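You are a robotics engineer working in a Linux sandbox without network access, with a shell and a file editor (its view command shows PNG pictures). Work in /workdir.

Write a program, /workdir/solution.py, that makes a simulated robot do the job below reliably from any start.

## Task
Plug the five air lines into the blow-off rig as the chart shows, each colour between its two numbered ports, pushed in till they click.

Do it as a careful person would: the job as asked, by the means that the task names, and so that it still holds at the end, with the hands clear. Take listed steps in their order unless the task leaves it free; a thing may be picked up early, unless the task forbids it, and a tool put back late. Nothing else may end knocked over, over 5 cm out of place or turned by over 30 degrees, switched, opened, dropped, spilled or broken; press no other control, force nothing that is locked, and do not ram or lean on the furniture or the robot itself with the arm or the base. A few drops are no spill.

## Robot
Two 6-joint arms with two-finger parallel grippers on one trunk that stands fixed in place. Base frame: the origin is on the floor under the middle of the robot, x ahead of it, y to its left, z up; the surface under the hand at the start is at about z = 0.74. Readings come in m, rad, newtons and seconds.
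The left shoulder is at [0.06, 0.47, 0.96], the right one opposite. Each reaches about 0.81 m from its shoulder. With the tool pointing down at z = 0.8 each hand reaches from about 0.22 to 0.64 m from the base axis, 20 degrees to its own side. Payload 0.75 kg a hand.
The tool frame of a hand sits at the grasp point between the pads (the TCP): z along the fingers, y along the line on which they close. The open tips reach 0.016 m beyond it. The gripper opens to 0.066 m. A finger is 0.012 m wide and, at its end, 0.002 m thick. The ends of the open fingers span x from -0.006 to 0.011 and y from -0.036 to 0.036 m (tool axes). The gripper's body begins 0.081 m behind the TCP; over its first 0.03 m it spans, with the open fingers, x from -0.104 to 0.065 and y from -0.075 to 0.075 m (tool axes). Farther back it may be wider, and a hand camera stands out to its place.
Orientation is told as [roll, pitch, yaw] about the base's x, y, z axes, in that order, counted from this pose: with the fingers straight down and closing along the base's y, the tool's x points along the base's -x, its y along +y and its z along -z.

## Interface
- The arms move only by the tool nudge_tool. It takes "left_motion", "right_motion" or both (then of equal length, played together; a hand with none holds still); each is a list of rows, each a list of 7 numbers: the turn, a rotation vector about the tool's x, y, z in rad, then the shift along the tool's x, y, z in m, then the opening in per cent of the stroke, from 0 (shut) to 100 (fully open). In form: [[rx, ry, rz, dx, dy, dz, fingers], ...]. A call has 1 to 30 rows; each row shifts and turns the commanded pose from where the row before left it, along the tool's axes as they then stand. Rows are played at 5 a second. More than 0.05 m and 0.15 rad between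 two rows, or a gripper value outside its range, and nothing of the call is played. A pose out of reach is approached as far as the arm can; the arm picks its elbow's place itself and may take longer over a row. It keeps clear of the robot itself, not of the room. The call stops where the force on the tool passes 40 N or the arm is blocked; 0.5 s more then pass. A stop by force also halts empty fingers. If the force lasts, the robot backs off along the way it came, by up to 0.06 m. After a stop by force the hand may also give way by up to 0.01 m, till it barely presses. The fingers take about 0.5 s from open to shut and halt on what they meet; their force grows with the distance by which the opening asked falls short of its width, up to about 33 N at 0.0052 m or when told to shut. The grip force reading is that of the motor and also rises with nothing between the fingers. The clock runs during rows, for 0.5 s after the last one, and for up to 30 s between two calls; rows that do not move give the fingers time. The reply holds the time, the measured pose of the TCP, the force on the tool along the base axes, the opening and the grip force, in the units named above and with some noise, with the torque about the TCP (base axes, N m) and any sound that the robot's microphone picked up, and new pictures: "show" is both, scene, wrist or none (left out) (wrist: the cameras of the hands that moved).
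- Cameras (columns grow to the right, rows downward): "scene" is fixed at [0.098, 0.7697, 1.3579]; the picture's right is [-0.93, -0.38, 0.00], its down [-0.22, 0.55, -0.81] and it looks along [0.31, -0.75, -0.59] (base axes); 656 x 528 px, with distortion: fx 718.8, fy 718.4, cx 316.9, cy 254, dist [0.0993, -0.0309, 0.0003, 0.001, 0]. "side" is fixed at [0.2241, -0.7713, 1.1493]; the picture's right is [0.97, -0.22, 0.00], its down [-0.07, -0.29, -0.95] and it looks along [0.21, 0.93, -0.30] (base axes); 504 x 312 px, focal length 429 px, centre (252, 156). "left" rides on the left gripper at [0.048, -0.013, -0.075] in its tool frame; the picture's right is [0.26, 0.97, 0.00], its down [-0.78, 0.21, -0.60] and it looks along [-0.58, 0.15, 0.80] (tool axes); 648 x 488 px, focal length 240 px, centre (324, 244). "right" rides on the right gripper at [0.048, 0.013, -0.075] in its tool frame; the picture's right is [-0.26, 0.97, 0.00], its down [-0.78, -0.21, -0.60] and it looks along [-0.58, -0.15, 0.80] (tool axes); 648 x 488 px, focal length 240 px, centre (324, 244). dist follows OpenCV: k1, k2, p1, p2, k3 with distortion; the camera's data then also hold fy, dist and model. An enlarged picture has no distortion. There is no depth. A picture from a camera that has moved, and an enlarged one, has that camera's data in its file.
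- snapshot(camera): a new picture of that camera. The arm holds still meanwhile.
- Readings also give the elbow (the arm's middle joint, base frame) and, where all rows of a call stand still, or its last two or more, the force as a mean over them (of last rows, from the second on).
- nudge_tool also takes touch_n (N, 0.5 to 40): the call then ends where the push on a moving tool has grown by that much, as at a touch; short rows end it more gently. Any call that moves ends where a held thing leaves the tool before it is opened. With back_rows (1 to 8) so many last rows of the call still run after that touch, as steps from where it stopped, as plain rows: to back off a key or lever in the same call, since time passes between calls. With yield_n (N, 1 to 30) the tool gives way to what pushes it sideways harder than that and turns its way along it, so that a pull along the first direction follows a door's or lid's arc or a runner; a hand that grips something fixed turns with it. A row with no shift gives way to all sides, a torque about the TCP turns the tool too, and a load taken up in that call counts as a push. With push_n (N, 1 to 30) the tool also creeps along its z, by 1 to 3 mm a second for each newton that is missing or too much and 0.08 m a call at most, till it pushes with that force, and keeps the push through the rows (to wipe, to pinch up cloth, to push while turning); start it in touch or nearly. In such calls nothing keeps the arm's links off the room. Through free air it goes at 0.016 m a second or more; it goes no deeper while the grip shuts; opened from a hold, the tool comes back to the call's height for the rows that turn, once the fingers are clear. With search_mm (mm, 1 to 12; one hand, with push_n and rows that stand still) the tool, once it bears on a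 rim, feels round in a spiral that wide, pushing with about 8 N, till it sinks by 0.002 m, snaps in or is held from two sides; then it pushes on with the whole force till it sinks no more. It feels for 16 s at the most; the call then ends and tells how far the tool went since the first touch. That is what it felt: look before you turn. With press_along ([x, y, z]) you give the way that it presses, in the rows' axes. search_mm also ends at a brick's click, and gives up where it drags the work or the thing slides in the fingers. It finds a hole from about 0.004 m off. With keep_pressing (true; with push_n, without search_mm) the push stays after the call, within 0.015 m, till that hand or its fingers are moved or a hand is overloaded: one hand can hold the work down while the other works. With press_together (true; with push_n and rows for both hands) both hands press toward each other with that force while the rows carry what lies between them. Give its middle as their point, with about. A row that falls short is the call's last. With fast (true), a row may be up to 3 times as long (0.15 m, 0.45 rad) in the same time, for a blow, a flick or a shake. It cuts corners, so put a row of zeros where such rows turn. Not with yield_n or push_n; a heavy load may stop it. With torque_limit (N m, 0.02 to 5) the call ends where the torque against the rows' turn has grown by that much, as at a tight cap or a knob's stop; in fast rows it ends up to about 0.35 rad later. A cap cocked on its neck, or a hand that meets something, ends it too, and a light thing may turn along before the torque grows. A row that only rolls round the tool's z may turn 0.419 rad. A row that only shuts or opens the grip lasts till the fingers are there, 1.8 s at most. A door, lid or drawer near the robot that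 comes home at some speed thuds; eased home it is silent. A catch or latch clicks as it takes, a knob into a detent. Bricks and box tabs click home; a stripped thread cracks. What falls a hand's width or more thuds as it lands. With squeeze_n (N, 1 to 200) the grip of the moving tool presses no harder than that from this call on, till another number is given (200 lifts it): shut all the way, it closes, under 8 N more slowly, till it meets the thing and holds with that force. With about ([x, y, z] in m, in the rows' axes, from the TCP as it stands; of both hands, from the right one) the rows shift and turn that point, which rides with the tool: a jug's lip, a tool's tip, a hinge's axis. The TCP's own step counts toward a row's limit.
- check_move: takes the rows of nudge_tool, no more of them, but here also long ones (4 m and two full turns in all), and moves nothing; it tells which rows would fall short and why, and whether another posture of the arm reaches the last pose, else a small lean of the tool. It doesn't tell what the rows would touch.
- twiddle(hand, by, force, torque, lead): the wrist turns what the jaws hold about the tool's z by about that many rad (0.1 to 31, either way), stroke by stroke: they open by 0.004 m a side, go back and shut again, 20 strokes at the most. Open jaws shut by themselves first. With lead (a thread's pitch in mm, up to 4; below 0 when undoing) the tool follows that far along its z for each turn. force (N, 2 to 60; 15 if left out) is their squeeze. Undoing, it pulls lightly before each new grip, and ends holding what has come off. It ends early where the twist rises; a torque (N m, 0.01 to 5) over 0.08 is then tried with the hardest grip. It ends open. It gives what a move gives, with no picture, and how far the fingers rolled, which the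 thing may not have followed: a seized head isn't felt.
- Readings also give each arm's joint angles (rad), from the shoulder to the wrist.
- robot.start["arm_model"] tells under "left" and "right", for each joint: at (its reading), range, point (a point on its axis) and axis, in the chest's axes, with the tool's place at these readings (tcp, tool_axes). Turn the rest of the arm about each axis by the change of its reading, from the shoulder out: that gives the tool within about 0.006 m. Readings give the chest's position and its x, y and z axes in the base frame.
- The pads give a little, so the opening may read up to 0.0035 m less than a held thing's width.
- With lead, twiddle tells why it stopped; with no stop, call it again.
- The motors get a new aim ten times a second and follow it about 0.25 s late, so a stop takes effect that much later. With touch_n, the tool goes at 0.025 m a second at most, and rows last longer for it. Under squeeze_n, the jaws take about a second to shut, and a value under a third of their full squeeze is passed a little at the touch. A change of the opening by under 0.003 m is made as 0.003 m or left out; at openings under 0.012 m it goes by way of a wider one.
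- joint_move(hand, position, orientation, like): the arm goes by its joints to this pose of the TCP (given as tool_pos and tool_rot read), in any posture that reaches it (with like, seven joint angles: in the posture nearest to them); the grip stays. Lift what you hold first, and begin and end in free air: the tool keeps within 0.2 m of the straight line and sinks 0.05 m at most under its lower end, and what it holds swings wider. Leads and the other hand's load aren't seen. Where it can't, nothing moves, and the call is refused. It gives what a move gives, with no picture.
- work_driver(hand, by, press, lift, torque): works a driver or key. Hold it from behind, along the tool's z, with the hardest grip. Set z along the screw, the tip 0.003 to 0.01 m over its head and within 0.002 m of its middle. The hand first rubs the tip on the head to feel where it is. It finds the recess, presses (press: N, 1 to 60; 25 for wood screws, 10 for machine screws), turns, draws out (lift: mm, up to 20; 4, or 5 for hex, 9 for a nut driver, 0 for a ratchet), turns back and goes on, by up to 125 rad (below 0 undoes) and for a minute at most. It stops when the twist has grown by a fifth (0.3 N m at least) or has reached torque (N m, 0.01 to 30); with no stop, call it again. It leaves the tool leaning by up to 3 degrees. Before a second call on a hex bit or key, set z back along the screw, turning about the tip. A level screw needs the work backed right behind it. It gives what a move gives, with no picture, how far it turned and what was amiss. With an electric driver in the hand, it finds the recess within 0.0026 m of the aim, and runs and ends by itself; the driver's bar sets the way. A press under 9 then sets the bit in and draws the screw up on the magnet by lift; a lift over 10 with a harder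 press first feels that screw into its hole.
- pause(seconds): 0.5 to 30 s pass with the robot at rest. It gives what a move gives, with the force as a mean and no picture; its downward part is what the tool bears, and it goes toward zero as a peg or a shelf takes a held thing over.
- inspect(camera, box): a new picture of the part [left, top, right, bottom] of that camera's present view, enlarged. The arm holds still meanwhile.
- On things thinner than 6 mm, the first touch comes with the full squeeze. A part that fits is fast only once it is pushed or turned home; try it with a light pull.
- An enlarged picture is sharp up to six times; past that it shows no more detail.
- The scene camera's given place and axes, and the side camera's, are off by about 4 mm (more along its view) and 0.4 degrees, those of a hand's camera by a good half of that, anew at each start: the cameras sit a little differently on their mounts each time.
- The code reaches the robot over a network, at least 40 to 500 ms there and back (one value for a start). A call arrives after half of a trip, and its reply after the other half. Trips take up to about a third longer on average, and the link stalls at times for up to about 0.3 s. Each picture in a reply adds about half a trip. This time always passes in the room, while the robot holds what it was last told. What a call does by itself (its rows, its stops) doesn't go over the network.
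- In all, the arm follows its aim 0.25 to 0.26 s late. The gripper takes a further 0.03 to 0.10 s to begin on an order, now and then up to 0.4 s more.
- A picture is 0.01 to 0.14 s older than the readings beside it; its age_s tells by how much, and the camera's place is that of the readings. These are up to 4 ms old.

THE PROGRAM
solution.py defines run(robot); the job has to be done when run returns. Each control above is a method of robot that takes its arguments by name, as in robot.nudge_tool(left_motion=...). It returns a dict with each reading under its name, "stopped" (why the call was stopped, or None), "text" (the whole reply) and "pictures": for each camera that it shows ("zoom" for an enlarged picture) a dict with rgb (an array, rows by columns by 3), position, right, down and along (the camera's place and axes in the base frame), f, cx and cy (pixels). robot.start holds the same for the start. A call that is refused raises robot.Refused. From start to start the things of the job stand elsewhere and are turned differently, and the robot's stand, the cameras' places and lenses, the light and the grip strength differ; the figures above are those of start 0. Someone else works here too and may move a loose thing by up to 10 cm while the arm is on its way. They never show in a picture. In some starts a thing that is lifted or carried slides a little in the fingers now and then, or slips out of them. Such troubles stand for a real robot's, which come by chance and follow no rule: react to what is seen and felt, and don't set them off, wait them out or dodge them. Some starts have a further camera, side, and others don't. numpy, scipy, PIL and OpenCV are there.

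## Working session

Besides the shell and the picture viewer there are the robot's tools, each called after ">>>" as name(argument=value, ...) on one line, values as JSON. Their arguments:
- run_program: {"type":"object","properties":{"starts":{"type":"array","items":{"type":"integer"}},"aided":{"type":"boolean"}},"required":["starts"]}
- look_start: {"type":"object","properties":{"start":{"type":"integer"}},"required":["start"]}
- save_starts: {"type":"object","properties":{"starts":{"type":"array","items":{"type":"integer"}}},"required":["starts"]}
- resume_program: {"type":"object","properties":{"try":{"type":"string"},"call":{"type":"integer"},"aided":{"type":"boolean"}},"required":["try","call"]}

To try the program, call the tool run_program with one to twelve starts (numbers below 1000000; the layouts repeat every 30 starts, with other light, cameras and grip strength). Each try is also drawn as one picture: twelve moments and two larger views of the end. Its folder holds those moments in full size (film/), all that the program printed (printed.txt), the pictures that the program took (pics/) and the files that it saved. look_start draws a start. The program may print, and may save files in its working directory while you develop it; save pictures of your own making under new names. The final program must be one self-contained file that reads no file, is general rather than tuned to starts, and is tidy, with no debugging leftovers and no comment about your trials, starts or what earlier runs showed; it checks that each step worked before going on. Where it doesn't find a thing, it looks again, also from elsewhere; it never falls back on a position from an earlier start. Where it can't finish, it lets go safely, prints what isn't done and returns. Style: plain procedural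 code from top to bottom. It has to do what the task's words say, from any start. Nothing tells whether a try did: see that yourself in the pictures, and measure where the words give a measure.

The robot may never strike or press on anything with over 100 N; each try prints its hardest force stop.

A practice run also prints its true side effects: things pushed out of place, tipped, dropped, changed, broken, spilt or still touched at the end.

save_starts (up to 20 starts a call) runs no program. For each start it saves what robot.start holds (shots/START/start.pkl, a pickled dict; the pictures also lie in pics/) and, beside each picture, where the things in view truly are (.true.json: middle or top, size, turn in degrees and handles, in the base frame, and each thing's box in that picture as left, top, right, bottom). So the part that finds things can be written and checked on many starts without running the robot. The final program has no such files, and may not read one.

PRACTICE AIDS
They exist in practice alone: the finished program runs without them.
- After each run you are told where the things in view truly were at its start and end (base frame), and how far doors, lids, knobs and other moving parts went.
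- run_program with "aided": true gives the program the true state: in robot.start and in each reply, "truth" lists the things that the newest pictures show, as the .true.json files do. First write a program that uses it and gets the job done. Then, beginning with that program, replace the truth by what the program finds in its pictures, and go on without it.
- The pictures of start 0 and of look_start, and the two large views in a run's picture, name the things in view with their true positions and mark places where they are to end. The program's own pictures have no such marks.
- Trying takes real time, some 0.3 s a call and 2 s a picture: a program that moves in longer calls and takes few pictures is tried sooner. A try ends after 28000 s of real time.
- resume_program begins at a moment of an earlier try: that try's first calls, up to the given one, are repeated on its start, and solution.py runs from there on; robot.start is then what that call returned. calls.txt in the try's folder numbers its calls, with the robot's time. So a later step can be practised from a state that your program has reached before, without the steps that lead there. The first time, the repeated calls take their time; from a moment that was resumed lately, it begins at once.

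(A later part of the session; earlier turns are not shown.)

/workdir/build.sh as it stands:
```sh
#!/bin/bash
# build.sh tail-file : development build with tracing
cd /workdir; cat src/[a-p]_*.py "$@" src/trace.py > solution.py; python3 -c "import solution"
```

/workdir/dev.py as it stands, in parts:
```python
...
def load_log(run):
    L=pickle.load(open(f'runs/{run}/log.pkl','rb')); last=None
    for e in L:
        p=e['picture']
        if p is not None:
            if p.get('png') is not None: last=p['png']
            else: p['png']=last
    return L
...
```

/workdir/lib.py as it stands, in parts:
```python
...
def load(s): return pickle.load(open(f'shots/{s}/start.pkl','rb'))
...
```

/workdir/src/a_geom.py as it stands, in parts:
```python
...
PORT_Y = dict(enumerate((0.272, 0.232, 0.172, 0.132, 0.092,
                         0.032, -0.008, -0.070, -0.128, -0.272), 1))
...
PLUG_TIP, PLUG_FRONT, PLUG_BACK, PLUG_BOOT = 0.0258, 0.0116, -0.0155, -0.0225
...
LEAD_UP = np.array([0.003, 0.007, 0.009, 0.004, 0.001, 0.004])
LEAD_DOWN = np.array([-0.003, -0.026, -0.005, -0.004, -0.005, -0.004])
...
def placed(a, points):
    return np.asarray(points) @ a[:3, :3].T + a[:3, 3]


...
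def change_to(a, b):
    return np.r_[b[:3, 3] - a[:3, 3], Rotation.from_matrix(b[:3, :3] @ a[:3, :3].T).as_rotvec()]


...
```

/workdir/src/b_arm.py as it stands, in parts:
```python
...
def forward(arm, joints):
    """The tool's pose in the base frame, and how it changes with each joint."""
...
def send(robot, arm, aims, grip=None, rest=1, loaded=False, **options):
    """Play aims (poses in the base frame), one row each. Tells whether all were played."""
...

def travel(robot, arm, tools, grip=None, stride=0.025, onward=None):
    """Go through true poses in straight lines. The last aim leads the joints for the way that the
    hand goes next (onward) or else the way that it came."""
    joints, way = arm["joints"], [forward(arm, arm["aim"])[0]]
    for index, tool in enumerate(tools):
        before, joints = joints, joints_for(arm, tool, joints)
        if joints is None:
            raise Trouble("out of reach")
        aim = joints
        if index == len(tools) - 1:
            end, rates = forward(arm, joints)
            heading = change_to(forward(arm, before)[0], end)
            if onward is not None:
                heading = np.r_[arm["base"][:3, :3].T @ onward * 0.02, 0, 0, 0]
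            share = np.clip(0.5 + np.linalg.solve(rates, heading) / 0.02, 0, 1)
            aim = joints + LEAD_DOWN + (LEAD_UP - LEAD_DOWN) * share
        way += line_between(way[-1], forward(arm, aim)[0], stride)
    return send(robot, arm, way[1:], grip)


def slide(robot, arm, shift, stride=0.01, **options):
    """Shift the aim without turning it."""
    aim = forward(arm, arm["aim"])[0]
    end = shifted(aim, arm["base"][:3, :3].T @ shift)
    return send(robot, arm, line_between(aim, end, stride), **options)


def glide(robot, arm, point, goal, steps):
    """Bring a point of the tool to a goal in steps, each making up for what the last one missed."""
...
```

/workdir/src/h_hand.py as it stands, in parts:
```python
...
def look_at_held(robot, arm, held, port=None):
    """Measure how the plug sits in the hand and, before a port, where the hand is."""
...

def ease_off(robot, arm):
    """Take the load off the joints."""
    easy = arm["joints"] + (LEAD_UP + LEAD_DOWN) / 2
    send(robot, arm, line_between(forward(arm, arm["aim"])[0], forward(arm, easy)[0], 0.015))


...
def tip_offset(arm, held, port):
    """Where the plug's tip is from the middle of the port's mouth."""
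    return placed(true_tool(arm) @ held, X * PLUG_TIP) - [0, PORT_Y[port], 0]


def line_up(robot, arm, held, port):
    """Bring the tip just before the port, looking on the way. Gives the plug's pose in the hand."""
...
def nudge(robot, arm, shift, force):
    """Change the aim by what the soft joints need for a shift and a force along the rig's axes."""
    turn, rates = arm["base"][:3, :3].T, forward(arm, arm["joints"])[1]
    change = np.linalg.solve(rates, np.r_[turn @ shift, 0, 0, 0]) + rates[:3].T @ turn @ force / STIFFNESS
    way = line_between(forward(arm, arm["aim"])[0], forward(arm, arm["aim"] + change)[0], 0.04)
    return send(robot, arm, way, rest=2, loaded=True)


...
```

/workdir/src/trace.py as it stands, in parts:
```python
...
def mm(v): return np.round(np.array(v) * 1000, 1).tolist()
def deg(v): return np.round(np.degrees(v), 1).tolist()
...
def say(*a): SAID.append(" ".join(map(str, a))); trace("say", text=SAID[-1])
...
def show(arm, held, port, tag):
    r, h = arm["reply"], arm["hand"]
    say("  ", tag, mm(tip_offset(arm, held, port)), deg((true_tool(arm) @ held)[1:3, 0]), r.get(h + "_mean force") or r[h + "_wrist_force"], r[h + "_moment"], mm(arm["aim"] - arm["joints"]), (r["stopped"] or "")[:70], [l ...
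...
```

```bash
cd /workdir; sed -n 1,75p runs/014_start0/say.txt | cut -c1-200
```

```text
[0.544  0.056  0.7793] 120.67769768536091
== 0 green 6 left 20 0 [-128.2, 206.7] -12  t 56.0 call 25
 lying 0.53 [-0.3, -0.2, -0.8] [-2.5, 2.0, 0.2]
 over [1.4, -0.9, 18.0]
 at grasp [1.2, -0.9, 0.1] [-0.2, -0.1, -0.4] [4.7, -1.8, 3.4]
 width 0.015 33.1
 held 0.62 [-2.0, -0.2, -0.1] [-0.6, -1.4, 2.0] [] tip [-126.0, 204.1, 26.4] [-13.7, 1.9]
 roll -12 0.05 [0.74, 0.75, 1.39, -0.13, 0.66, 0.89]
 held 0.58 [-0.1, 0.0, 0.2] [-0.3, -0.1, 0.1] [(41, 0.64, [-0.4, -0.1, -0.1])] tip [-24.4, 1.9, -4.9] [-0.3, -0.1]
 held 0.62 [-0.0, -0.0, -0.0] [-0.1, -0.2, -0.0] [(48, 0.49, [-0.1, -0.2, 0.3])] tip [-10.0, -0.6, 0.2] [-0.2, 0.1]
 held 0.63 [-0.0, 0.0, 0.0] [0.0, -0.2, 0.1] [(40, 0.55, [0.1, 0.1, -0.1])] tip [-2.7, -0.5, 0.2] [-0.3, 0.2]
   start [-2.7, -0.5, 0.2] [-0.3, 0.2] [-14.5, 12.2, 1.9] [-0.19, -0.29, -0.01] [-4.0, 0.3, 0.9, 5.6, -0.3, 1.0]  []
   in [1.3, -0.5, 0.4] [-0.2, 0.2] [-14.65, 12.16, 2.09] [-0.19, -0.25, -0.02] [-3.9, -0.2, 2.8, 4.3, -0.3, 0.3]  []
   in [3.2, -0.2, -0.1] [-0.1, 0.2] [-15.23, 12.3, 2.07] [-0.15, -0.24, -0.01] [-5.5, 0.4, 1.0, 7.2, -0.7, -3.4]  []
   2.5 [4.5, 0.2, -0.3] [-0.1, 0.2] [-15.35, 10.79, 1.73] [-0.22, -0.01, -0.04] [-11.8, -3.4, 3.4, 4.5, -6.2, -4.2]  []
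   5.0 [5.0, -0.0, -0.3] [-0.3, 0.1] [-19.16, 11.45, 1.44] [-0.13, -0.18, -0.08] [-16.6, -5.1, 0.3, -4.9, -7.6, 2.3]  []
   7.5 [6.9, 0.0, -0.3] [-0.3, 0.2] [-22.06, 11.65, 0.78] [-0.12, 0.14, -0.08] [-22.4, -10.6, 4.5, -5.9, -12.7, 1.8]  []
   10.0 [8.5, -0.1, 0.2] [-0.3, 0.5] [-12.53, 0.96, 0.2] [0.17, 0.56, -0.05] [-27.4, -11.1, -1.0, -10.7, -6.4, 3.1]  []
   12.5 [9.2, -0.1, 0.2] [-0.6, 0.4] [-25.08, 9.61, 0.33] [-0.18, -0.2, -0.18] [-33.1, -12.1, -1.3, -17.7, -10.7, 10.4]  []
   22.0 [10.3, -0.5, -0.1] [-0.7, 0.5] [-34.87, 8.96, 0.03] [-0.13, -0.09, -0.21] [-60.1, -13.6, -14.4, -29.5, -15.4, 7.6]  []
   24.5 [10.7, -0.6, -0.1] [-0.7, 0.5] [-37.78, 9.47, -0.47] [-0.39, 0.08, -0.15] [-68.9, -15.3, -15.3, -33.2, -17.8, 4.7]  []
  STOP nudge_tool stopped in row 3 (left hand): the force on the tool passed its limit at 40 N (the readings are from after the stop); the commanded pose is now the mea
   27.0 [10.8, -0.1, -0.0] [-0.6, 0.6] [-40.05, 9.79, -0.83] [-0.05, -0.08, 0.13] [0.0, 0.0, 0.0, 0.0, 0.0, 0.0] stopped in row 3 (left hand): the force on the tool passed its limit a []
NOCLICK 6
   out [10.7, -0.1, -0.0] [-0.7, 0.6] [2.9, -2.5, -0.4] [0.08, -0.03, 0.0] [0.1, -9.2, 1.3, -1.0, -1.5, 2.7]  []
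   out [9.8, 0.0, -0.3] [-0.6, 0.9] [12.04, -7.53, -1.58] [-0.18, -0.44, 0.0] [6.6, -14.2, 10.6, 4.1, 3.0, 0.7]  []
   out [3.9, -0.5, -1.3] [-0.5, 0.6] [15.57, -10.43, -1.42] [0.0, -0.13, 0.04] [7.8, -14.6, 11.5, 5.6, -0.1, -2.1]  []
   out [-8.5, -3.9, -9.0] [-1.1, -0.5] [9.96, -8.65, -5.77] [-0.18, -0.31, -0.06] [0.7, -24.1, 7.7, -4.6, -1.2, 4.0]  []
 held 0.61 [0.2, -0.0, -0.1] [-0.1, -1.6, -1.1] [(47, 0.65, [0.0, 0.0, -0.0])] tip [-7.9, -4.1, -8.1] [0.1, 1.0]
 roll -12 0.11 [0.73, 0.75, 1.35, -0.07, 0.7, 0.81]
 held 0.63 [-0.0, 0.0, -0.0] [-0.2, -0.2, -0.1] [(50, 0.7, [-0.2, -0.0, -0.4])] tip [-20.1, -0.2, 4.6] [0.2, 0.4]
 held 0.6 [-0.2, 0.1, 0.3] [-0.2, -0.6, 0.2] [(48, 0.6, [0.0, 0.0, 0.1])] tip [-9.5, -1.1, 0.5] [0.4, 1.0]
 held 0.62 [0.0, -0.0, 0.0] [0.1, 0.1, 0.2] [(51, 0.46, [0.0, -0.1, 0.3])] tip [-2.8, 0.0, -0.2] [0.2, 0.8]
   start [-2.8, 0.0, -0.2] [0.2, 0.8] [-15.0, 13.1, 2.4] [-0.2, -0.28, -0.02] [-2.2, 10.8, -1.7, 3.1, -3.0, -5.9]  []
   in [0.6, 0.8, -0.1] [0.1, 0.8] [-14.97, 12.3, 2.2] [-0.21, -0.24, -0.02] [-1.3, 13.5, -7.3, 2.3, -0.1, -3.6]  []
   in [3.4, 0.1, -0.6] [0.2, 0.6] [-16.04, 13.06, 2.43] [-0.14, -0.27, 0.01] [-2.5, 12.1, -6.0, 3.4, -2.8, -6.9]  []
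   2.5 [4.1, 0.0, -0.5] [0.1, 0.6] [-15.41, 10.16, 2.65] [0.21, 0.22, -0.02] [-8.0, 9.0, -8.6, -2.1, -4.7, -2.5]  []
   5.0 [5.9, -0.2, -0.6] [0.0, 0.6] [-12.12, 5.93, 1.07] [0.23, 0.5, 0.03] [-12.0, 3.1, -5.9, -11.3, -7.3, 3.1]  []
   7.5 [6.2, -0.2, -0.6] [-0.3, 0.6] [-21.56, 10.78, -0.35] [-0.18, -0.15, -0.07] [-18.7, 0.7, -10.0, -17.9, -8.0, 9.4]  []
   10.0 [8.0, 0.2, 0.4] [-0.2, 0.7] [-22.74, 10.05, -1.23] [-0.19, 0.17, -0.09] [-24.5, -3.3, -7.1, -20.3, -14.0, 8.3]  []
   12.5 [8.9, 0.2, 0.4] [-0.1, 0.6] [-21.48, 6.82, 0.56] [0.27, 0.3, -0.06] [-29.9, -4.1, -6.6, -24.2, -19.0, 6.6]  []
  STOP nudge_tool stopped in row 3 (left hand): the force on the tool passed its limit at 40 N (the readings are from after the stop); the commanded pose is now the mea
   22.0 [9.7, 0.2, 0.4] [-0.4, 0.8] [-34.9, 10.64, 0.64] [-0.14, -0.15, 0.05] [0.0, 0.0, 0.0, 0.0, 0.0, 0.0] stopped in row 3 (left hand): the force on the tool passed its limit a []
NOCLICK 6
   out [9.7, 0.4, 0.4] [-0.4, 0.8] [6.2, -5.1, -1.8] [0.08, -0.05, 0.04] [0.1, -9.3, 1.6, -0.1, -1.8, 0.2]  []
   out [9.4, 0.5, 0.4] [-0.4, 1.2] [15.61, -10.02, -2.78] [-0.03, -0.22, -0.04] [7.9, -13.1, 10.2, 4.4, 3.9, 3.0]  []
   out [3.2, -0.6, -1.4] [-0.3, 0.8] [14.95, -9.38, -1.47] [-0.2, -0.23, -0.05] [9.4, -13.7, 10.7, 2.1, 1.7, 2.8]  []
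   out [-7.4, -2.5, -8.6] [-0.8, -0.4] [14.13, -11.66, -5.02] [0.14, 0.0, -0.02] [4.9, -25.5, 13.4, -3.2, -6.9, 6.0]  []
   out [-15.9, -2.3, -6.4] [-1.0, -0.7] [15.62, -12.95, -6.0] [0.18, 0.26, 0.01] [2.2, -26.7, 6.4, -2.6, -1.7, 4.6]  []
 held 0.63 [0.2, 0.1, -0.1] [-0.1, -0.9, -0.4] [(38, 0.61, [0.2, -0.1, 0.0])] tip [-16.5, -1.7, -6.0] [-0.4, 0.1]
TROUBLE 0 6 the plug did not click
== 1 green 2 left 20 0 [-113.7, 249.1] 57  t 157.2 call 94
 lying 0.57 [-0.2, -1.2, -0.3] [2.5, -2.2, -0.8]
 over [0.5, 0.1, 18.2]
 at grasp [-0.8, -0.8, -0.7] [-0.2, -0.1, 0.4] [-9.3, 6.5, 2.4]
 width 0.0146 33.3
 held 0.67 [-2.0, 0.1, 1.6] [-0.6, -1.0, 0.0] [] tip [-111.4, 250.2, 23.1] [47.6, 1.3]
 roll 0 0.0 [0.46, 0.49, 1.87, -0.28, 0.54, 0.69]
 held 0.64 [-0.1, 0.1, 0.3] [-0.4, -0.1, -0.1] [(32, 0.5, [0.2, -0.2, 0.3])] tip [-24.3, 0.6, -0.2] [0.1, -0.3]
 held 0.6 [-0.4, 0.1, 0.5] [-0.3, -1.8, 0.3] [(34, 0.51, [-0.5, 0.5, 0.0])] tip [-9.5, -0.7, 0.0] [-0.2, 1.6]
 held 0.62 [0.2, -0.1, -0.3] [0.2, 1.2, -0.1] [(38, 0.51, [-0.1, 0.2, 0.2])] tip [-4.0, -0.3, 0.1] [-0.0, 0.4]
   start [-4.0, -0.3, 0.1] [-0.0, 0.4] [-12.6, 4.9, 2.1] [-0.19, -0.26, -0.05] [-4.9, 7.6, -4.0, -8.1, 2.3, 6.8]  []
   in [0.9, 0.7, -0.8] [-0.0, 0.4] [-12.61, 5.3, 2.02] [-0.16, -0.29, -0.06] [-4.3, 6.3, -5.5, -4.3, 3.8, 3.6]  []
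   in [4.1, 0.4, -0.6] [0.1, 0.3] [-13.24, 5.18, 2.87] [-0.11, -0.29, -0.04] [-3.9, 4.7, -3.1, -6.1, 1.2, 3.7]  []
   2.5 [4.6, 0.3, -0.6] [0.2, 0.3] [-15.48, 5.88, 1.32] [-0.09, -0.27, -0.07] [-5.9, 1.5, -6.8, -7.5, -0.8, 1.7]  []
   5.0 [5.2, 0.3, -0.5] [0.1, 0.2] [-16.02, 4.61, 0.79] [0.06, 0.15, -0.04] [-6.6, -1.5, -9.3, -15.5, -4.1, 7.7]  []
   7.5 [6.1, 0.2, -0.6] [0.0, 0.3] [-18.28, 5.9, -0.68] [-0.25, -0.11, -0.06] [-9.5, -5.3, -12.2, -11.8, -5.4, 4.5]  []
   10.0 [6.5, 0.2, -0.5] [-0.1, 0.1] [-21.02, 5.59, -1.7] [-0.1, 0.3, 0.01] [-10.7, -8.2, -14.5, -20.2, -9.9, 12.5]  []
   12.5 [9.0, -0.0, 0.5] [-0.1, 0.3] [-18.68, 4.15, -2.2] [0.17, 0.69, 0.16] [-12.2, -12.8, -11.3, -21.3, -14.0, 12.6]  []
   15.0 [9.2, 0.0, 0.5] [-0.1, 0.3] [-22.55, 3.91, 0.11] [-0.03, -0.01, -0.07] [-15.7, -11.6, -15.2, -23.5, -16.7, 11.8]  []
   22.0 [9.7, -0.3, 0.3] [0.1, 0.3] [-35.78, 6.6, 0.28] [-0.08, 0.0, -0.08] [-25.9, -11.9, -26.7, -30.4, -22.3, 5.3]  []
  STOP nudge_tool stopped in row 3 (left hand): the force on the tool passed its limit at 40 N (the readings are from after the stop); the commanded pose is now the mea
   24.5 [10.5, 0.5, 0.1] [-0.1, 0.2] [-38.31, 6.83, 2.0] [-0.05, -0.15, -0.03] [0.0, 0.0, 0.0, 0.0, 0.0, 0.0] stopped in row 3 (left hand): the force on the tool passed its limit a []
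NOCLICK 2
   out [10.5, 0.5, -0.1] [-0.1, 0.3] [11.6, -5.2, -0.2] [0.17, 0.24, 0.1] [0.4, -8.7, -1.0, -0.3, 2.9, 0.3]  []
```

```bash
cd /workdir; cat > pushes.py <<'E'
import sys,re,glob,numpy as np
def pushes(p):
    for b in open(p+'/say.txt').read().split('\n== ')[1:]:
        head=' '.join(b.split('\n')[0].split()[:5])
        for part in b.split('\n roll')[1:]:
            L=part.split('\n'); rows=[]
            for l in L:
                if l.startswith('   ') and not l.startswith(('   start','   out')):
                    v=re.findall(r'\[([^\]]*)\]',l); rows.append(dict(tag=l.split()[0],off=eval(v[0]),ang=eval(v[1]),F=eval(v[2]),M=eval(v[3]),dq=eval(v[4]),snap='snap' in l,stop='stopped' in l))
            if rows: yield dict(run=p[5:],head=head,roll=int(L[0].split()[0]),q=eval(L[0][L[0].index('['):]),rows=rows)
if __name__=='__main__':
  for p in sys.argv[1:]:
    for u in pushes(p):
        r=u['rows']
        print(u['head'],'r',u['roll'],'el',u['q'][2],'Fx',[round(-x['F'][0]) for x in r[1:]],'ff',r[-1]['tag'],'d',r[-2]['off'][0],r[-1]['off'][0],'ang',r[0]['ang'],'SNAP' if r[-1]['snap'] else '-','STOP' if r[-1]['stop'] else '')
E
python3 pushes.py runs/012_start0 | head -9;  python3 pushes.py runs/014_start0 | head -22; python3 pushes.py runs/014_start15
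```

```text
0 black 10 right 20 r 0 el 1.72 Fx [15, 14, 17, 16, 17, 23, 23, 25, 29] ff 7 d 12.9 14.3 ang (-0.4, -0.2) SNAP 
1 blue 3 left 20 r 0 el 1.69 Fx [16, 18, 18, 18, 14, 22, 24, 23, 31, 23, 28] ff 9 d 12.3 13.6 ang (0.3, 0.3) SNAP 
2 yellow 5 left 20 r 0 el 1.45 Fx [15, 17, 21, 16, 22, 14, 27, 22, 25] ff 7 d 10.3 13.0 ang (0.1, 1.0) SNAP 
3 green 2 left 15 r 0 el 1.77 Fx [15, 17, 17, 13, 21, 21, 25, 31, 24] ff 7 d 10.3 13.4 ang (-0.1, 0.3) SNAP 
4 blue 1 left 15 r 0 el 1.84 Fx [16, 18, 19, 17, 20, 18, 28, 23, 29, 25] ff 8 d 10.1 13.3 ang (-0.0, -0.2) SNAP 
5 green 6 left 15 r -15 el 1.35 Fx [18, 20, 15, 21, 24, 20, 21, 32, 28, 29, 33] ff 9 d 12.4 14.4 ang (-0.2, 0.7) SNAP 
6 red 8 right 20 r 30 el 1.35 Fx [19, 12, 16, 21, 23, 27, 31, 29] ff 6 d 12.0 14.7 ang (0.0, 0.7) SNAP 
7 red 4 left 20 r 0 el 1.61 Fx [14, 17, 8, 16, 15, 20, 27, 22, 30, 31, 29] ff 9 d 11.3 14.9 ang (-0.0, 1.1) SNAP 
8 black 7 right 20 r 30 el 1.04 Fx [21, 22, 24, 22, 28, 32, 11, 35] ff 6 d 9.7 9.9 ang (-0.4, -0.1) - STOP
0 green 6 left 20 r -12 el 1.39 Fx [15, 15, 19, 22, 13, 25, 35, 38, 40] ff 27.0 d 10.7 10.8 ang (-0.2, 0.2) - STOP
0 green 6 left 20 r -12 el 1.35 Fx [16, 15, 12, 22, 23, 21, 35] ff 22.0 d 8.9 9.7 ang (0.1, 0.8) - STOP
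1 green 2 left 20 r 0 el 1.87 Fx [13, 15, 16, 18, 21, 19, 23, 36, 38] ff 24.5 d 9.7 10.5 ang (-0.0, 0.4) - STOP
1 green 2 left 20 r 0 el 1.89 Fx [13, 14, 16, 19, 14, 24, 22, 29, 36, 38] ff 24.5 d 10.2 10.6 ang (-0.2, 0.8) - STOP
2 black 10 right 20 r 0 el 1.71 Fx [13, 9, 18, 14, 17, 19, 23, 23, 35, 36, -4] ff 27.0 d 10.8 11.0 ang (-0.3, -0.4) - STOP
2 black 10 right 20 r 0 el 1.72 Fx [14, 11, 14, 9, 15, 16, 24, 31, 33, 30] ff 27.0 d 12.9 15.3 ang (0.0, 0.6) SNAP 
3 blue 1 left 20 r 0 el 1.91 Fx [14, 16, 19, 14, 17, 22, 26, 32, 36, 28] ff 27.0 d 13.3 14.8 ang (0.1, -0.3) SNAP 
4 blue 3 left 20 r 0 el 1.7 Fx [14, 16, 12, 19, 20, 23, 30, 38, 1] ff 24.5 d 10.6 10.5 ang (0.1, -0.0) - STOP
4 blue 3 left 20 r 0 el 1.7 Fx [14, 16, 12, 15, 21, 19, 26, 35, 37] ff 24.5 d 11.4 11.9 ang (0.1, 0.8) - STOP
6 yellow 5 left 20 r 0 el 1.47 Fx [14, 16, 19, 17, 18, 16, 19, 33, 25] ff 24.5 d 12.7 15.3 ang (-0.4, 0.7) SNAP 
7 green 6 left 20 r -12 el 1.39 Fx [15, 14, 17, 19, 12, 23, 19, 24, 35] ff 24.5 d 9.9 9.9 ang (-0.2, 0.3) - STOP
7 green 6 left 20 r -12 el 1.4 Fx [15, 16, 17, 22, 17, 23, 35, 39] ff 24.5 d 10.7 10.8 ang (0.1, 0.2) - STOP
8 blue 3 left 20 r 0 el 1.71 Fx [13, 14, 14, 18, 19, 21, 18, 36, 40] ff 24.5 d 10.0 10.2 ang (-0.1, -0.3) - STOP
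8 blue 3 left 20 r 0 el 1.72 Fx [14, 16, 13, 20, 15, 24, 22, 36, 35, 0] ff 27.0 d 11.1 11.1 ang (-0.0, 0.7) - STOP
9 green 6 left 20 r -12 el 1.4 Fx [16, 18, 17, 21, 25, 12, 37] ff 22.0 d 9.2 9.7 ang (0.3, -0.2) - STOP
9 green 6 left 20 r -12 el 1.41 Fx [15, 12, 19, 22, 17, 16, 37] ff 22.0 d 8.9 9.2 ang (0.2, 0.7) - STOP
10 green 2 left 20 r 0 el 1.89 Fx [13, 10, 12, 18, 20, 21, 26, 36, 35, 33] ff 27.0 d 10.4 15.4 ang (0.3, 0.6) SNAP 
11 blue 3 left 20 r 0 el 1.73 Fx [14, 13, 14, 13, 21, 21, 21, 38, 0] ff 24.5 d 9.0 9.0 ang (-0.0, -0.1) - STOP
11 blue 3 left 20 r 0 el 1.75 Fx [14, 16, 18, 18, 21, 16, 21, 33, 34, 39] ff 27.0 d 10.6 10.6 ang (-0.4, 0.4) - STOP
13 red 4 left 20 r 0 el 1.58 Fx [15, 18, 12, 9, 16, 22, 27, 35, 5] ff 27.0 d 10.8 10.8 ang (-0.3, 0.2) - STOP
13 red 4 left 20 r 0 el 1.58 Fx [15, 16, 10, 19, 20, 23, 34, 39] ff 24.5 d 10.1 10.4 ang (-0.0, 0.6) - STOP
14 red 8 left 30 r -22 el 1.21 Fx [16, 16, 17, 17, 21, 19, 32, 17] ff 24.5 d 12.3 14.8 ang (-0.0, 0.5) SNAP 
0 blue 1 left 15 r 0 el 1.93 Fx [17, 15, 18, 14, 22, 20, 29] ff 22.0 d 8.8 12.9 ang (-0.2, -0.2) SNAP 
1 yellow 5 left 25 r 0 el 1.74 Fx [13, 14, 18, 16, 17, 22, 17, 26] ff 22.0 d 9.9 14.2 ang (-0.6, 0.5) SNAP 
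2 green 6 left 20 r 0 el 1.46 Fx [15, 16, 13, 21, 22, 24, 28, 31] ff 22.0 d 10.3 13.8 ang (-0.5, 0.2) SNAP 
3 green 2 left 20 r -32 el 2.14 Fx [12, 11, 13, 17, 17, 15, 20, 25, 22] ff 22.0 d 11.1 14.7 ang (1.6, 4.4) SNAP 
4 blue 3 left 15 r 0 el 1.78 Fx [16, 18, 17, 14, 19, 20, 27, 29] ff 24.5 d 13.0 14.6 ang (-0.6, -0.2) SNAP 
5 red 4 left 25 r 0 el 1.84 Fx [12, 15, 17, 16, 17, 19, 18, 24, 25] ff 22.0 d 10.5 13.6 ang (-0.5, 1.1) SNAP 
6 red 8 left 30 r -12 el 1.33 Fx [14, 11, 16, 14, 22, 28, 33, 32, 29] ff 27.0 d 14.3 15.9 ang (0.1, 0.5) SNAP 
7 yellow 9 left 20 r -32 el 1.22 Fx [18, 21, 22, 18, 37] ff 22.0 d 5.3 9.1 ang (-0.5, 0.1) - STOP
7 yellow 9 left 20 r -32 el 1.2 Fx [17, 21, 10, 14, 35] ff 22.0 d 7.5 10.4 ang (0.0, 0.4) - STOP
11 black 7 left 20 r -12 el 1.48 Fx [15, 16, 19, 21, 17, 25, 22, 35] ff 22.0 d 9.0 11.5 ang (0.2, 0.4) - STOP
11 black 7 left 20 r -12 el 1.43 Fx [15, 13, 17, 19, 21, 23, 36] ff 22.0 d 8.6 10.4 ang (-0.2, 0.8) - STOP
12 black 10 right 30 r 0 el 1.66 Fx [12, 14, 13, 17, 14, 20, 21, 28, 33, 32, 31, 38] ff 29.5 d 13.7 15.2 ang (0.2, 0.2) SNAP STOP
13 yellow 9 left 30 r -22 el 1.19 Fx [19, 15, 26, 36] ff 24.5 d 8.2 9.1 ang (-0.2, -0.1) - STOP
13 yellow 9 left 30 r -22 el 1.19 Fx [18, 10, 19, 32, 37] ff 24.5 d 9.0 9.5 ang (-0.2, -0.0) - STOP
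14 black 7 left 20 r 0 el 1.42 Fx [13, 16, 11, 19, 14, 18, 28, 30] ff 22.0 d 10.2 15.4 ang (-0.0, 0.7) SNAP 
15 yellow 9 left 30 r -22 el 1.2 Fx [17, 15, 21, 29, 35] ff 24.5 d 8.9 9.7 ang (-0.1, -0.0) - STOP
15 yellow 9 left 30 r -22 el 1.21 Fx [17, 19, 17, 19, 27] ff 22.0 d 7.4 13.6 ang (-0.5, 0.2) SNAP 
```

```bash
cd /workdir; cat > t30.py <<'E'
from dev import *
import sys
L=load_log(sys.argv[1]); calls=open(f'runs/{sys.argv[1]}/calls.txt').read().split('\n')
print(calls[:2])
head=''
for i,e in enumerate(L):
    if e['tag']=='say' and e['text'].startswith('== '): head=e['text']
    if e['tag']=='say' and e['text'].startswith('   start') and int(head.split()[1])<int(sys.argv[2]):
        h=[k for k in range(i) if L[k]['tag']=='held'][-1]
        t=L[h]['arm']['time']; print(head[:40],'entry',h,'time',t,[c[:40] for c in calls if f'{t:.1f}' in c[:30]][:2])
E
python3 t30.py 014_start0 5; sed -n 44,52p runs/014_start0/calls.txt | cut -c1-100
```

```text
['1 13.8 s nudge_tool', '2 16.6 s nudge_tool']
== 0 green 6 left 20 0 [-128.2, 206.7] - entry 66 time 92.5 ['45 92.5 s nudge_tool', '1124 1792.5 s nudge_tool']
== 0 green 6 left 20 0 [-128.2, 206.7] - entry 116 time 120.6 ['69 120.6 s nudge_tool']
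== 1 green 2 left 20 0 [-113.7, 249.1] 5 entry 199 time 197.5 ['115 197.5 s nudge_tool']
== 1 green 2 left 20 0 [-113.7, 249.1] 5 entry 251 time 227.0 ['140 227.0 s nudge_tool']
== 2 black 10 right 20 0 [-144.5, -224.8 entry 339 time 302.6 ['188 302.6 s nudge_tool']
== 2 black 10 right 20 0 [-144.5, -224.8 entry 395 time 334.9 ['215 334.9 s nudge_tool']
== 3 blue 1 left 20 0 [-99.1, 144.3] -15 entry 464 time 401.2 ['254 401.2 s nudge_tool']
== 4 blue 3 left 20 0 [-98.1, 84.0] -34  entry 535 time 472.3 ['295 472.3 s nudge_tool']
== 4 blue 3 left 20 0 [-98.1, 84.0] -34  entry 587 time 501.8 ['320 501.8 s nudge_tool']
44 91.3 s nudge_tool
45 92.5 s nudge_tool
46 92.7 s inspect
47 94.3 s nudge_tool
48 95.6 s nudge_tool
49 96.9 s nudge_tool
50 98.3 s nudge_tool
51 99.7 s nudge_tool
52 101.0 s nudge_tool
```

```bash
cd /workdir; cat > expush.py <<'E'

def restore(robot, path, index):
    e = pickle.load(open(path, "rb"))[index]
    arm = e["arm"]; arm["reply"] = robot.start
    arm["lens"] = pickle.load(open("/workdir/shots/0/start.pkl", "rb"))["pictures"][arm["hand"]]
    return arm, e["plug"], e["port"]
K_OLD, K_NEW = np.array([140.0, 210.0, 400.0, 60.0, 145.0, 30.0]), np.array([150.0, 215.0, 470.0, 56.0, 130.0, 30.0])
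def snapped(arm): return "snap" in arm["reply"]["text"]
def enter(robot, arm, held, port):
    show(arm, held, port, "start")
    for depth in (0.001, 0.004):
        slide(robot, arm, (X * depth - tip_offset(arm, held, port)) * [1, 0.7, 0.7], loaded=True, rest=2); show(arm, held, port, "in")
def stepwise(robot, arm, held, port, K, top=35):
    global STIFFNESS
    STIFFNESS = K; enter(robot, arm, held, port)
    for push in np.arange(2.5, top + 0.1, 2.5):
        aside = tip_offset(arm, held, port) * [0, 1, 1]
        ok = nudge(robot, arm, 0.0007 * X - 0.7 * aside, 2.5 * X - 800 * aside); show(arm, held, port, push)
        if snapped(arm) or not ok: break
    return snapped(arm), push, ok
def pull_out(robot, arm, held, port):
    ease_off(robot, arm)
    for i in range(14):
        offset = tip_offset(arm, held, port); show(arm, held, port, "out")
        if offset[0] < 0.006: break
        if not nudge(robot, arm, -0.001 * X - 0.7 * offset * [0, 1, 1], -2.5 * X - 800 * offset * [0, 1, 1]): break
    ease_off(robot, arm)
    if tip_offset(arm, held, port)[0] > 0.006: return False
    slide(robot, arm, -0.015 * X)
    return True
def trials(robot, arm, held, port, plan):
    for name, method in plan:
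        result = method(robot, arm, held, port); r = arm["reply"]
        line = "R %s %s d=%.1f" % (name, result, tip_offset(arm, held, port)[0] * 1000)
        if not pull_out(robot, arm, held, port): say(line, "STUCK"); break
        held = look_at_held(robot, arm, held); say(line, mm(held[:3, 3]), deg(held[:3, 0]))
        held = line_up(robot, arm, held, port)
E
cat > exp5.py <<'E'
def job(robot):
    arm, held, port = restore(robot, "/workdir/runs/014_start0/log.pkl", 66)
    trials(robot, arm, held, port, [("old", lambda *a: stepwise(*a, K_OLD)), ("new", lambda *a: stepwise(*a, K_NEW))] * 3)
E
./build.sh expush.py exp5.py
```

```text
(no output)
```

>>> resume_program(try="014_start0", call=46)

```text
start 0: the program ran to its end; ended at 252 s after 137 calls; force stops 6, the hardest at 40 N; side effects: ar green line b is still touched; picture: runs/015_start0/film.png
truly, at the start (base frame, m): green air line middle [0.302, 0.312, 0.743]; green air plug middle [0.425, 0.311, 0.747], turned 78.0 degrees; green air plug middle [0.415, 0.264, 0.747], turned 78.0 degrees; blue air line middle [0.321, 0.208, 0.743]; blue air plug middle [0.444, 0.201, 0.747], turned 76.0 degrees; blue air plug middle [0.432, 0.155, 0.747], turned 76.0 degrees; yellow air line middle [0.342, 0.015, 0.743]; yellow air plug middle [0.428, 0.103, 0.747], turned 129.0 degrees; yellow air plug middle [0.453, 0.063, 0.747], turned 125.0 degrees; red air line middle [0.348, -0.113, 0.743]; red air plug middle [0.429, -0.02, 0.747], turned 124.0 degrees; red air plug middle [0.459, -0.059, 0.747], turned 127.0 degrees; black air line middle [0.305, -0.088, 0.745]; black air plug middle [0.422, -0.127, 0.747], turned 61.0 degrees; black air plug middle [0.398, -0.169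, 0.747], turned 59.0 degrees; bored steel block middle [0.342, -0.335, 0.758], turned -87.0 degrees
truly, at the end (base frame, m): green air line middle [0.375, 0.156, 0.755]; green air plug middle [0.429, 0.308, 0.747], turned 148.0 degrees; green air plug middle [0.514, 0.09, 0.78], turned 90.0 degrees; blue air line middle [0.321, 0.208, 0.743]; blue air plug middle [0.444, 0.201, 0.747], turned 76.0 degrees; blue air plug middle [0.432, 0.155, 0.747], turned 76.0 degrees; yellow air line middle [0.342, 0.015, 0.743]; yellow air plug middle [0.428, 0.103, 0.747], turned 129.0 degrees; yellow air plug middle [0.453, 0.063, 0.747], turned 125.0 degrees; red air line middle [0.348, -0.113, 0.743]; red air plug middle [0.429, -0.02, 0.747], turned 124.0 degrees; red air plug middle [0.459, -0.059, 0.747], turned 127.0 degrees; black air line middle [0.305, -0.088, 0.745]; black air plug middle [0.422, -0.127, 0.747], turned 61.0 degrees; black air plug middle [0.398, -0.169, 0.747], turned 59.0 degrees; air line chart middle [0.734, 0.06, 0.873], turned -91.0 degrees
```

```bash
cd /workdir; grep "^R " runs/015_start0/say.txt; sed -n 1,22p runs/015_start0/say.txt | cut -c1-130
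```

```text
R old (False, np.float64(27.5), False) d=11.0 [-0.5, -0.0, 12.7] [-55.0, 0.1, 16.0]
R new (False, np.float64(30.0), False) d=11.6 [-0.3, -0.1, 12.2] [-56.5, 0.9, 9.4]
R old (False, np.float64(22.5), False) d=10.7 [0.0, -0.1, 11.2] [-57.3, 0.8, 2.1]
R new (False, np.float64(12.5), False) d=3.2 [0.2, -0.1, 10.9] [-57.3, 0.3, 0.3]
R old (False, np.float64(5.0), False) d=1.1 [0.3, -0.1, 10.9] [-57.3, 0.1, 0.1]
R new (False, np.float64(5.0), False) d=0.3 [0.3, -0.1, 11.0] [-57.3, -0.1, -0.0]
   start [-2.7, -0.5, 0.2] [-0.3, 0.2] [-14.4, 11.5, 2.3] [-0.19, -0.27, -0.02] [-4.0, 0.3, 0.9, 5.6, -0.3, 1.0]  []
   in [1.1, -0.6, 0.2] [-0.2, 0.2] [-14.58, 12.25, 1.96] [-0.21, -0.28, -0.01] [-4.3, -0.3, 2.2, 4.6, 0.3, -0.3]  []
   in [3.7, -0.1, -0.2] [-0.1, 0.1] [-15.81, 12.6, 2.37] [-0.2, -0.25, -0.04] [-4.6, -1.2, 4.1, 4.4, -3.4, -0.8]  []
   2.5 [4.5, 0.1, -0.4] [-0.1, 0.1] [-17.12, 11.93, 1.69] [-0.24, -0.14, -0.08] [-12.3, -5.4, 6.1, 4.8, -10.2, -4.7]  []
   5.0 [5.4, -0.1, -0.6] [-0.2, -0.1] [-20.12, 11.6, 1.08] [-0.18, -0.22, -0.06] [-16.9, -9.5, 6.0, -6.0, -13.3, 3.5]  []
   7.5 [6.1, -0.3, -0.3] [-0.3, -0.1] [-18.82, 7.68, 1.5] [0.09, 0.19, -0.11] [-23.6, -12.4, 3.3, -12.0, -13.5, 5.1]  []
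   10.0 [7.8, -0.1, 0.2] [-0.6, 0.2] [-13.28, 1.45, -0.6] [0.12, 0.44, -0.13] [-29.4, -13.9, -0.3, -17.2, -9.7, 12.6]  []
   12.5 [8.3, -0.0, 0.4] [-0.5, 0.3] [-21.41, 6.32, -1.46] [-0.1, 0.21, -0.16] [-37.4, -13.4, -4.2, -17.4, -10.0, 7.3]  []
   15.0 [8.8, -0.2, 0.5] [-0.5, 0.3] [-24.44, 5.89, 0.32] [-0.24, 0.2, -0.07] [-44.6, -13.3, -5.5, -20.9, -13.0, 6.7]  []
   17.5 [9.0, -0.3, 0.4] [-0.4, 0.2] [-32.49, 9.7, 0.43] [-0.27, -0.12, -0.24] [-52.7, -13.8, -3.9, -24.8, -20.2, 5.5]  []
   20.0 [9.6, -0.3, 0.4] [-0.5, 0.3] [-23.73, -0.41, 1.62] [0.3, 0.51, -0.1] [-60.6, -12.3, -8.8, -28.4, -17.6, 5.0]  []
   22.5 [10.0, -0.4, 0.4] [-0.6, 0.3] [-33.4, 4.72, 2.32] [0.2, 0.28, -0.2] [-68.4, -11.9, -10.7, -33.4, -19.6, 7.1]  []
   25.0 [10.2, -0.5, 0.3] [-0.6, 0.3] [-36.0, 4.92, 2.88] [-0.03, 0.54, -0.06] [-77.2, -11.4, -12.8, -37.0, -21.5, 5.6]  []
  STOP nudge_tool stopped in row 2 (left hand): the force on the tool passed its limit at 40 N (the readings are from after the st
   27.5 [11.0, -0.2, -0.0] [-0.5, 0.4] [5.9, -4.9, 1.8] [0.13, 0.11, 0.08] [0.0, 0.0, 0.0, 0.0, 0.0, 0.0] stopped in row 2 (left h
   out [10.9, -0.2, -0.0] [-0.5, 0.4] [2.1, -2.2, -2.2] [-0.01, -0.15, -0.04] [-0.1, -9.2, 1.5, 0.1, -1.8, -0.2]  []
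   out [10.8, -0.3, -0.4] [-0.6, 0.4] [15.3, -10.82, -0.67] [0.29, 0.11, 0.04] [7.7, -10.0, 5.7, -0.3, 2.8, 4.3]  []
   out [9.4, -0.2, -0.5] [-0.5, 0.4] [14.79, -8.04, -1.65] [-0.14, -0.14, 0.03] [12.6, -9.4, 6.0, 4.7, 6.2, 0.2]  []
   out [5.1, -0.9, -1.3] [-0.2, -0.2] [13.47, -6.08, -0.96] [-0.15, -0.41, 0.11] [15.1, -8.1, 5.2, 2.3, 1.8, -4.7]  []
 held 0.68 [0.3, 0.1, -0.1] [0.4, -1.8, -1.6] [] tip [-11.3, 33.8, -9.8] [1.5, 0.6]
R old (False, np.float64(27.5), False) d=11.0 [-0.5, -0.0, 12.7] [-55.0, 0.1, 16.0]
 roll -12 0.12 [0.73, 0.75, 1.36, -0.06, 0.7, 0.8]
```

```bash
cd /workdir; python3 - <<'E'
p='src/b_arm.py'; s=open(p).read()
s=s.replace('''def travel(robot''','''def leading(arm, joints, way):
    """The aim that leads the joints for a move of the tool (shift and turn, base frame)."""
    share = np.clip(0.5 + np.linalg.solve(forward(arm, joints)[1], way) / 0.02, 0, 1)
    return joints + LEAD_DOWN + (LEAD_UP - LEAD_DOWN) * share


def straight(arm, direction):
    return np.r_[arm["base"][:3, :3].T @ direction * 0.02, 0, 0, 0]


def travel(robot''')
s=s.replace('''            end, rates = forward(arm, joints)
            heading = change_to(forward(arm, before)[0], end)
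            if onward is not None:
                heading = np.r_[arm["base"][:3, :3].T @ onward * 0.02, 0, 0, 0]
            share = np.clip(0.5 + np.linalg.solve(rates, heading) / 0.02, 0, 1)
            aim = joints + LEAD_DOWN + (LEAD_UP - LEAD_DOWN) * share
''','''            came = change_to(forward(arm, before)[0], forward(arm, joints)[0])
            aim = leading(arm, joints, came if onward is None else straight(arm, onward))
''')
open(p,'w').write(s)
p='src/h_hand.py'; s=open(p).read()
s=s.replace('''def ease_off(robot, arm):
    """Take the load off the joints."""
    easy = arm["joints"] + (LEAD_UP + LEAD_DOWN) / 2
''','''def ease_off(robot, arm, onward=np.zeros(3)):
    """Take the load off the joints, and lead them for the way that the hand goes next."""
    easy = leading(arm, arm["joints"], straight(arm, onward))
''')
open(p,'w').write(s)
p='expush.py'; s=open(p).read()
s=s[:s.index('def pull_out')]+'''def pull_out(robot, arm, held, port):
    ease_off(robot, arm, -X)
    for i in range(14):
        offset = tip_offset(arm, held, port); show(arm, held, port, "out")
        if offset[0] < 0.008: break
        if not nudge(robot, arm, -0.0007 * X - 0.7 * offset * [0, 1, 1], -2.5 * X - 800 * offset * [0, 1, 1]): break
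    ease_off(robot, arm, -X)
    if tip_offset(arm, held, port)[0] > 0.009: return False
    glide(robot, arm, placed(held, X * PLUG_TIP), np.array([-0.008, PORT_Y[port], 0]), 4)
    return True
def trials(robot, arm, held, port, plan):
    for name, method in plan:
        result = method(robot, arm, held, port); r = arm["reply"]
        line = "R %s %s d=%.1f" % (name, result, tip_offset(arm, held, port)[0] * 1000)
        if not pull_out(robot, arm, held, port): say(line, "STUCK"); break
        held = look_at_held(robot, arm, held); say(line, mm(held[:3, 3]), deg(held[:3, 0]))
        held = line_up(robot, arm, held, port)
def loaded_aim(arm, aim, shift, force, roll=0.0):
    turn, rates = arm["base"][:3, :3].T, forward(arm, arm["joints"])[1]
    return aim + np.linalg.solve(rates, np.r_[turn @ shift, 0, 0, 0]) + rates[:3].T @ turn @ force / STIFFNESS + np.r_[0, 0, 0, 0, 0, roll]
def wiggle(robot, arm, held, port, roll=0.0, side=0.0, up=0.0, top=30):
    enter(robot, arm, held, port)
    for push in np.arange(2.5, top + 0.1, 2.5):
        aside = tip_offset(arm, held, port) * [0, 1, 1]
        end = loaded_aim(arm, arm["aim"], 0.0007 * X - 0.7 * aside, 2.5 * X - 800 * aside)
        aims = [end]
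        if push >= 10:
            aims = [loaded_aim(arm, end, 0 * X, side * s * Y + up * c * Z, roll * s) for s, c in ((1, 0), (1, 1), (0, 1), (-1, 0), (-1, -1), (0, -1), (0, 0))]
        ok = send(robot, arm, [forward(arm, a)[0] for a in aims], rest=2, loaded=True); show(arm, held, port, push)
        if snapped(arm) or not ok: break
    return snapped(arm), float(push), ok
def brisk(robot, arm, held, port, start=10, top=32):
    r = stepwise(robot, arm, held, port, K_NEW, start)
    ok = nudge(robot, arm, 0.004 * X, (top - start) * X); show(arm, held, port, top)
    return snapped(arm), top, ok
'''
open(p,'w').write(s)
E
cat > exp5.py <<'E'
def job(robot):
    arm, held, port = restore(robot, "/workdir/runs/014_start0/log.pkl", 66)
    trials(robot, arm, held, port, [("roll", lambda *a: wiggle(*a, roll=0.03)), ("side", lambda *a: wiggle(*a, side=5)), ("up", lambda *a: wiggle(*a, up=6)), ("brisk", brisk)] * 2)
E
./build.sh expush.py exp5.py
```

```text
(no output)
```

>>> resume_program(try="014_start0", call=46)

```text
start 0: the program crashed; ended at 367 s after 196 calls; force stops 5, the hardest at 40 N; side effects: ar green line b is still touched; picture: runs/016_start0/film.png
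truly, at the start (base frame, m): green air line middle [0.302, 0.312, 0.743]; green air plug middle [0.425, 0.311, 0.747], turned 78.0 degrees; green air plug middle [0.415, 0.264, 0.747], turned 78.0 degrees; blue air line middle [0.321, 0.208, 0.743]; blue air plug middle [0.444, 0.201, 0.747], turned 76.0 degrees; blue air plug middle [0.432, 0.155, 0.747], turned 76.0 degrees; yellow air line middle [0.342, 0.015, 0.743]; yellow air plug middle [0.428, 0.103, 0.747], turned 129.0 degrees; yellow air plug middle [0.453, 0.063, 0.747], turned 125.0 degrees; red air line middle [0.348, -0.113, 0.743]; red air plug middle [0.429, -0.02, 0.747], turned 124.0 degrees; red air plug middle [0.459, -0.059, 0.747], turned 127.0 degrees; black air line middle [0.305, -0.088, 0.745]; black air plug middle [0.422, -0.127, 0.747], turned 61.0 degrees; black air plug middle [0.398, -0.169, 0.747], turned 59.0 degrees; bored steel block middle [0.342, -0.335, 0.758], turned -87.0 degrees
truly, at the end (base frame, m): green air line middle [0.374, 0.155, 0.751]; green air plug middle [0.429, 0.308, 0.747], turned 149.0 degrees; green air plug middle [0.507, 0.092, 0.781], turned 82.0 degrees; blue air line middle [0.321, 0.208, 0.743]; blue air plug middle [0.444, 0.201, 0.747], turned 76.0 degrees; blue air plug middle [0.432, 0.155, 0.747], turned 76.0 degrees; yellow air line middle [0.342, 0.015, 0.743]; yellow air plug middle [0.428, 0.103, 0.747], turned 129.0 degrees; yellow air plug middle [0.453, 0.063, 0.747], turned 125.0 degrees; red air line middle [0.348, -0.113, 0.743]; red air plug middle [0.429, -0.02, 0.747], turned 124.0 degrees; red air plug middle [0.459, -0.059, 0.747], turned 127.0 degrees; black air line middle [0.305, -0.088, 0.745]; black air plug middle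 [0.422, -0.127, 0.747], turned 61.0 degrees; black air plug middle [0.398, -0.169, 0.747], turned 59.0 degrees; air line chart middle [0.734, 0.06, 0.873], turned -91.0 degrees

Traceback (most recent call last):
  File "solution.py", line 1357, in run
    try: job(Watch(robot))
         ~~~^^^^^^^^^^^^^^
  File "solution.py", line 1320, in job
    trials(robot, arm, held, port, [("roll", lambda *a: wiggle(*a, roll=0.03)), ("side", lambda *a: wiggle(*a, side=5)), ("up", lambda *a: wiggle(*a, up=6)), ("brisk", brisk)] * 2)
    ~~~~~~^^^^^^^^^^^^^^^^^^^^^^^^^^^^^^^^^^^^^^^^^^^^^^^^^^^^^^^^^^^^^^^^^^^^^^^^^^^^^^^^^^^^^^^^^^^^^^^^^^^^^^^^^^^^^^^^^^^^^^^^^^^^^^^^^^^^^^^^^^^^^^^^^^^^^^^^^^^^^^^^^^^^^^^^^^
  File "solution.py", line 1298, in trials
    held = look_at_held(robot, arm, held); say(line, mm(held[:3, 3]), deg(held[:3, 0]))
  File "solution.py", line 1042, in look_at_held
    raise Trouble("the plug sits badly in the hand")
<run_path>.Trouble: the plug sits badly in the hand
```

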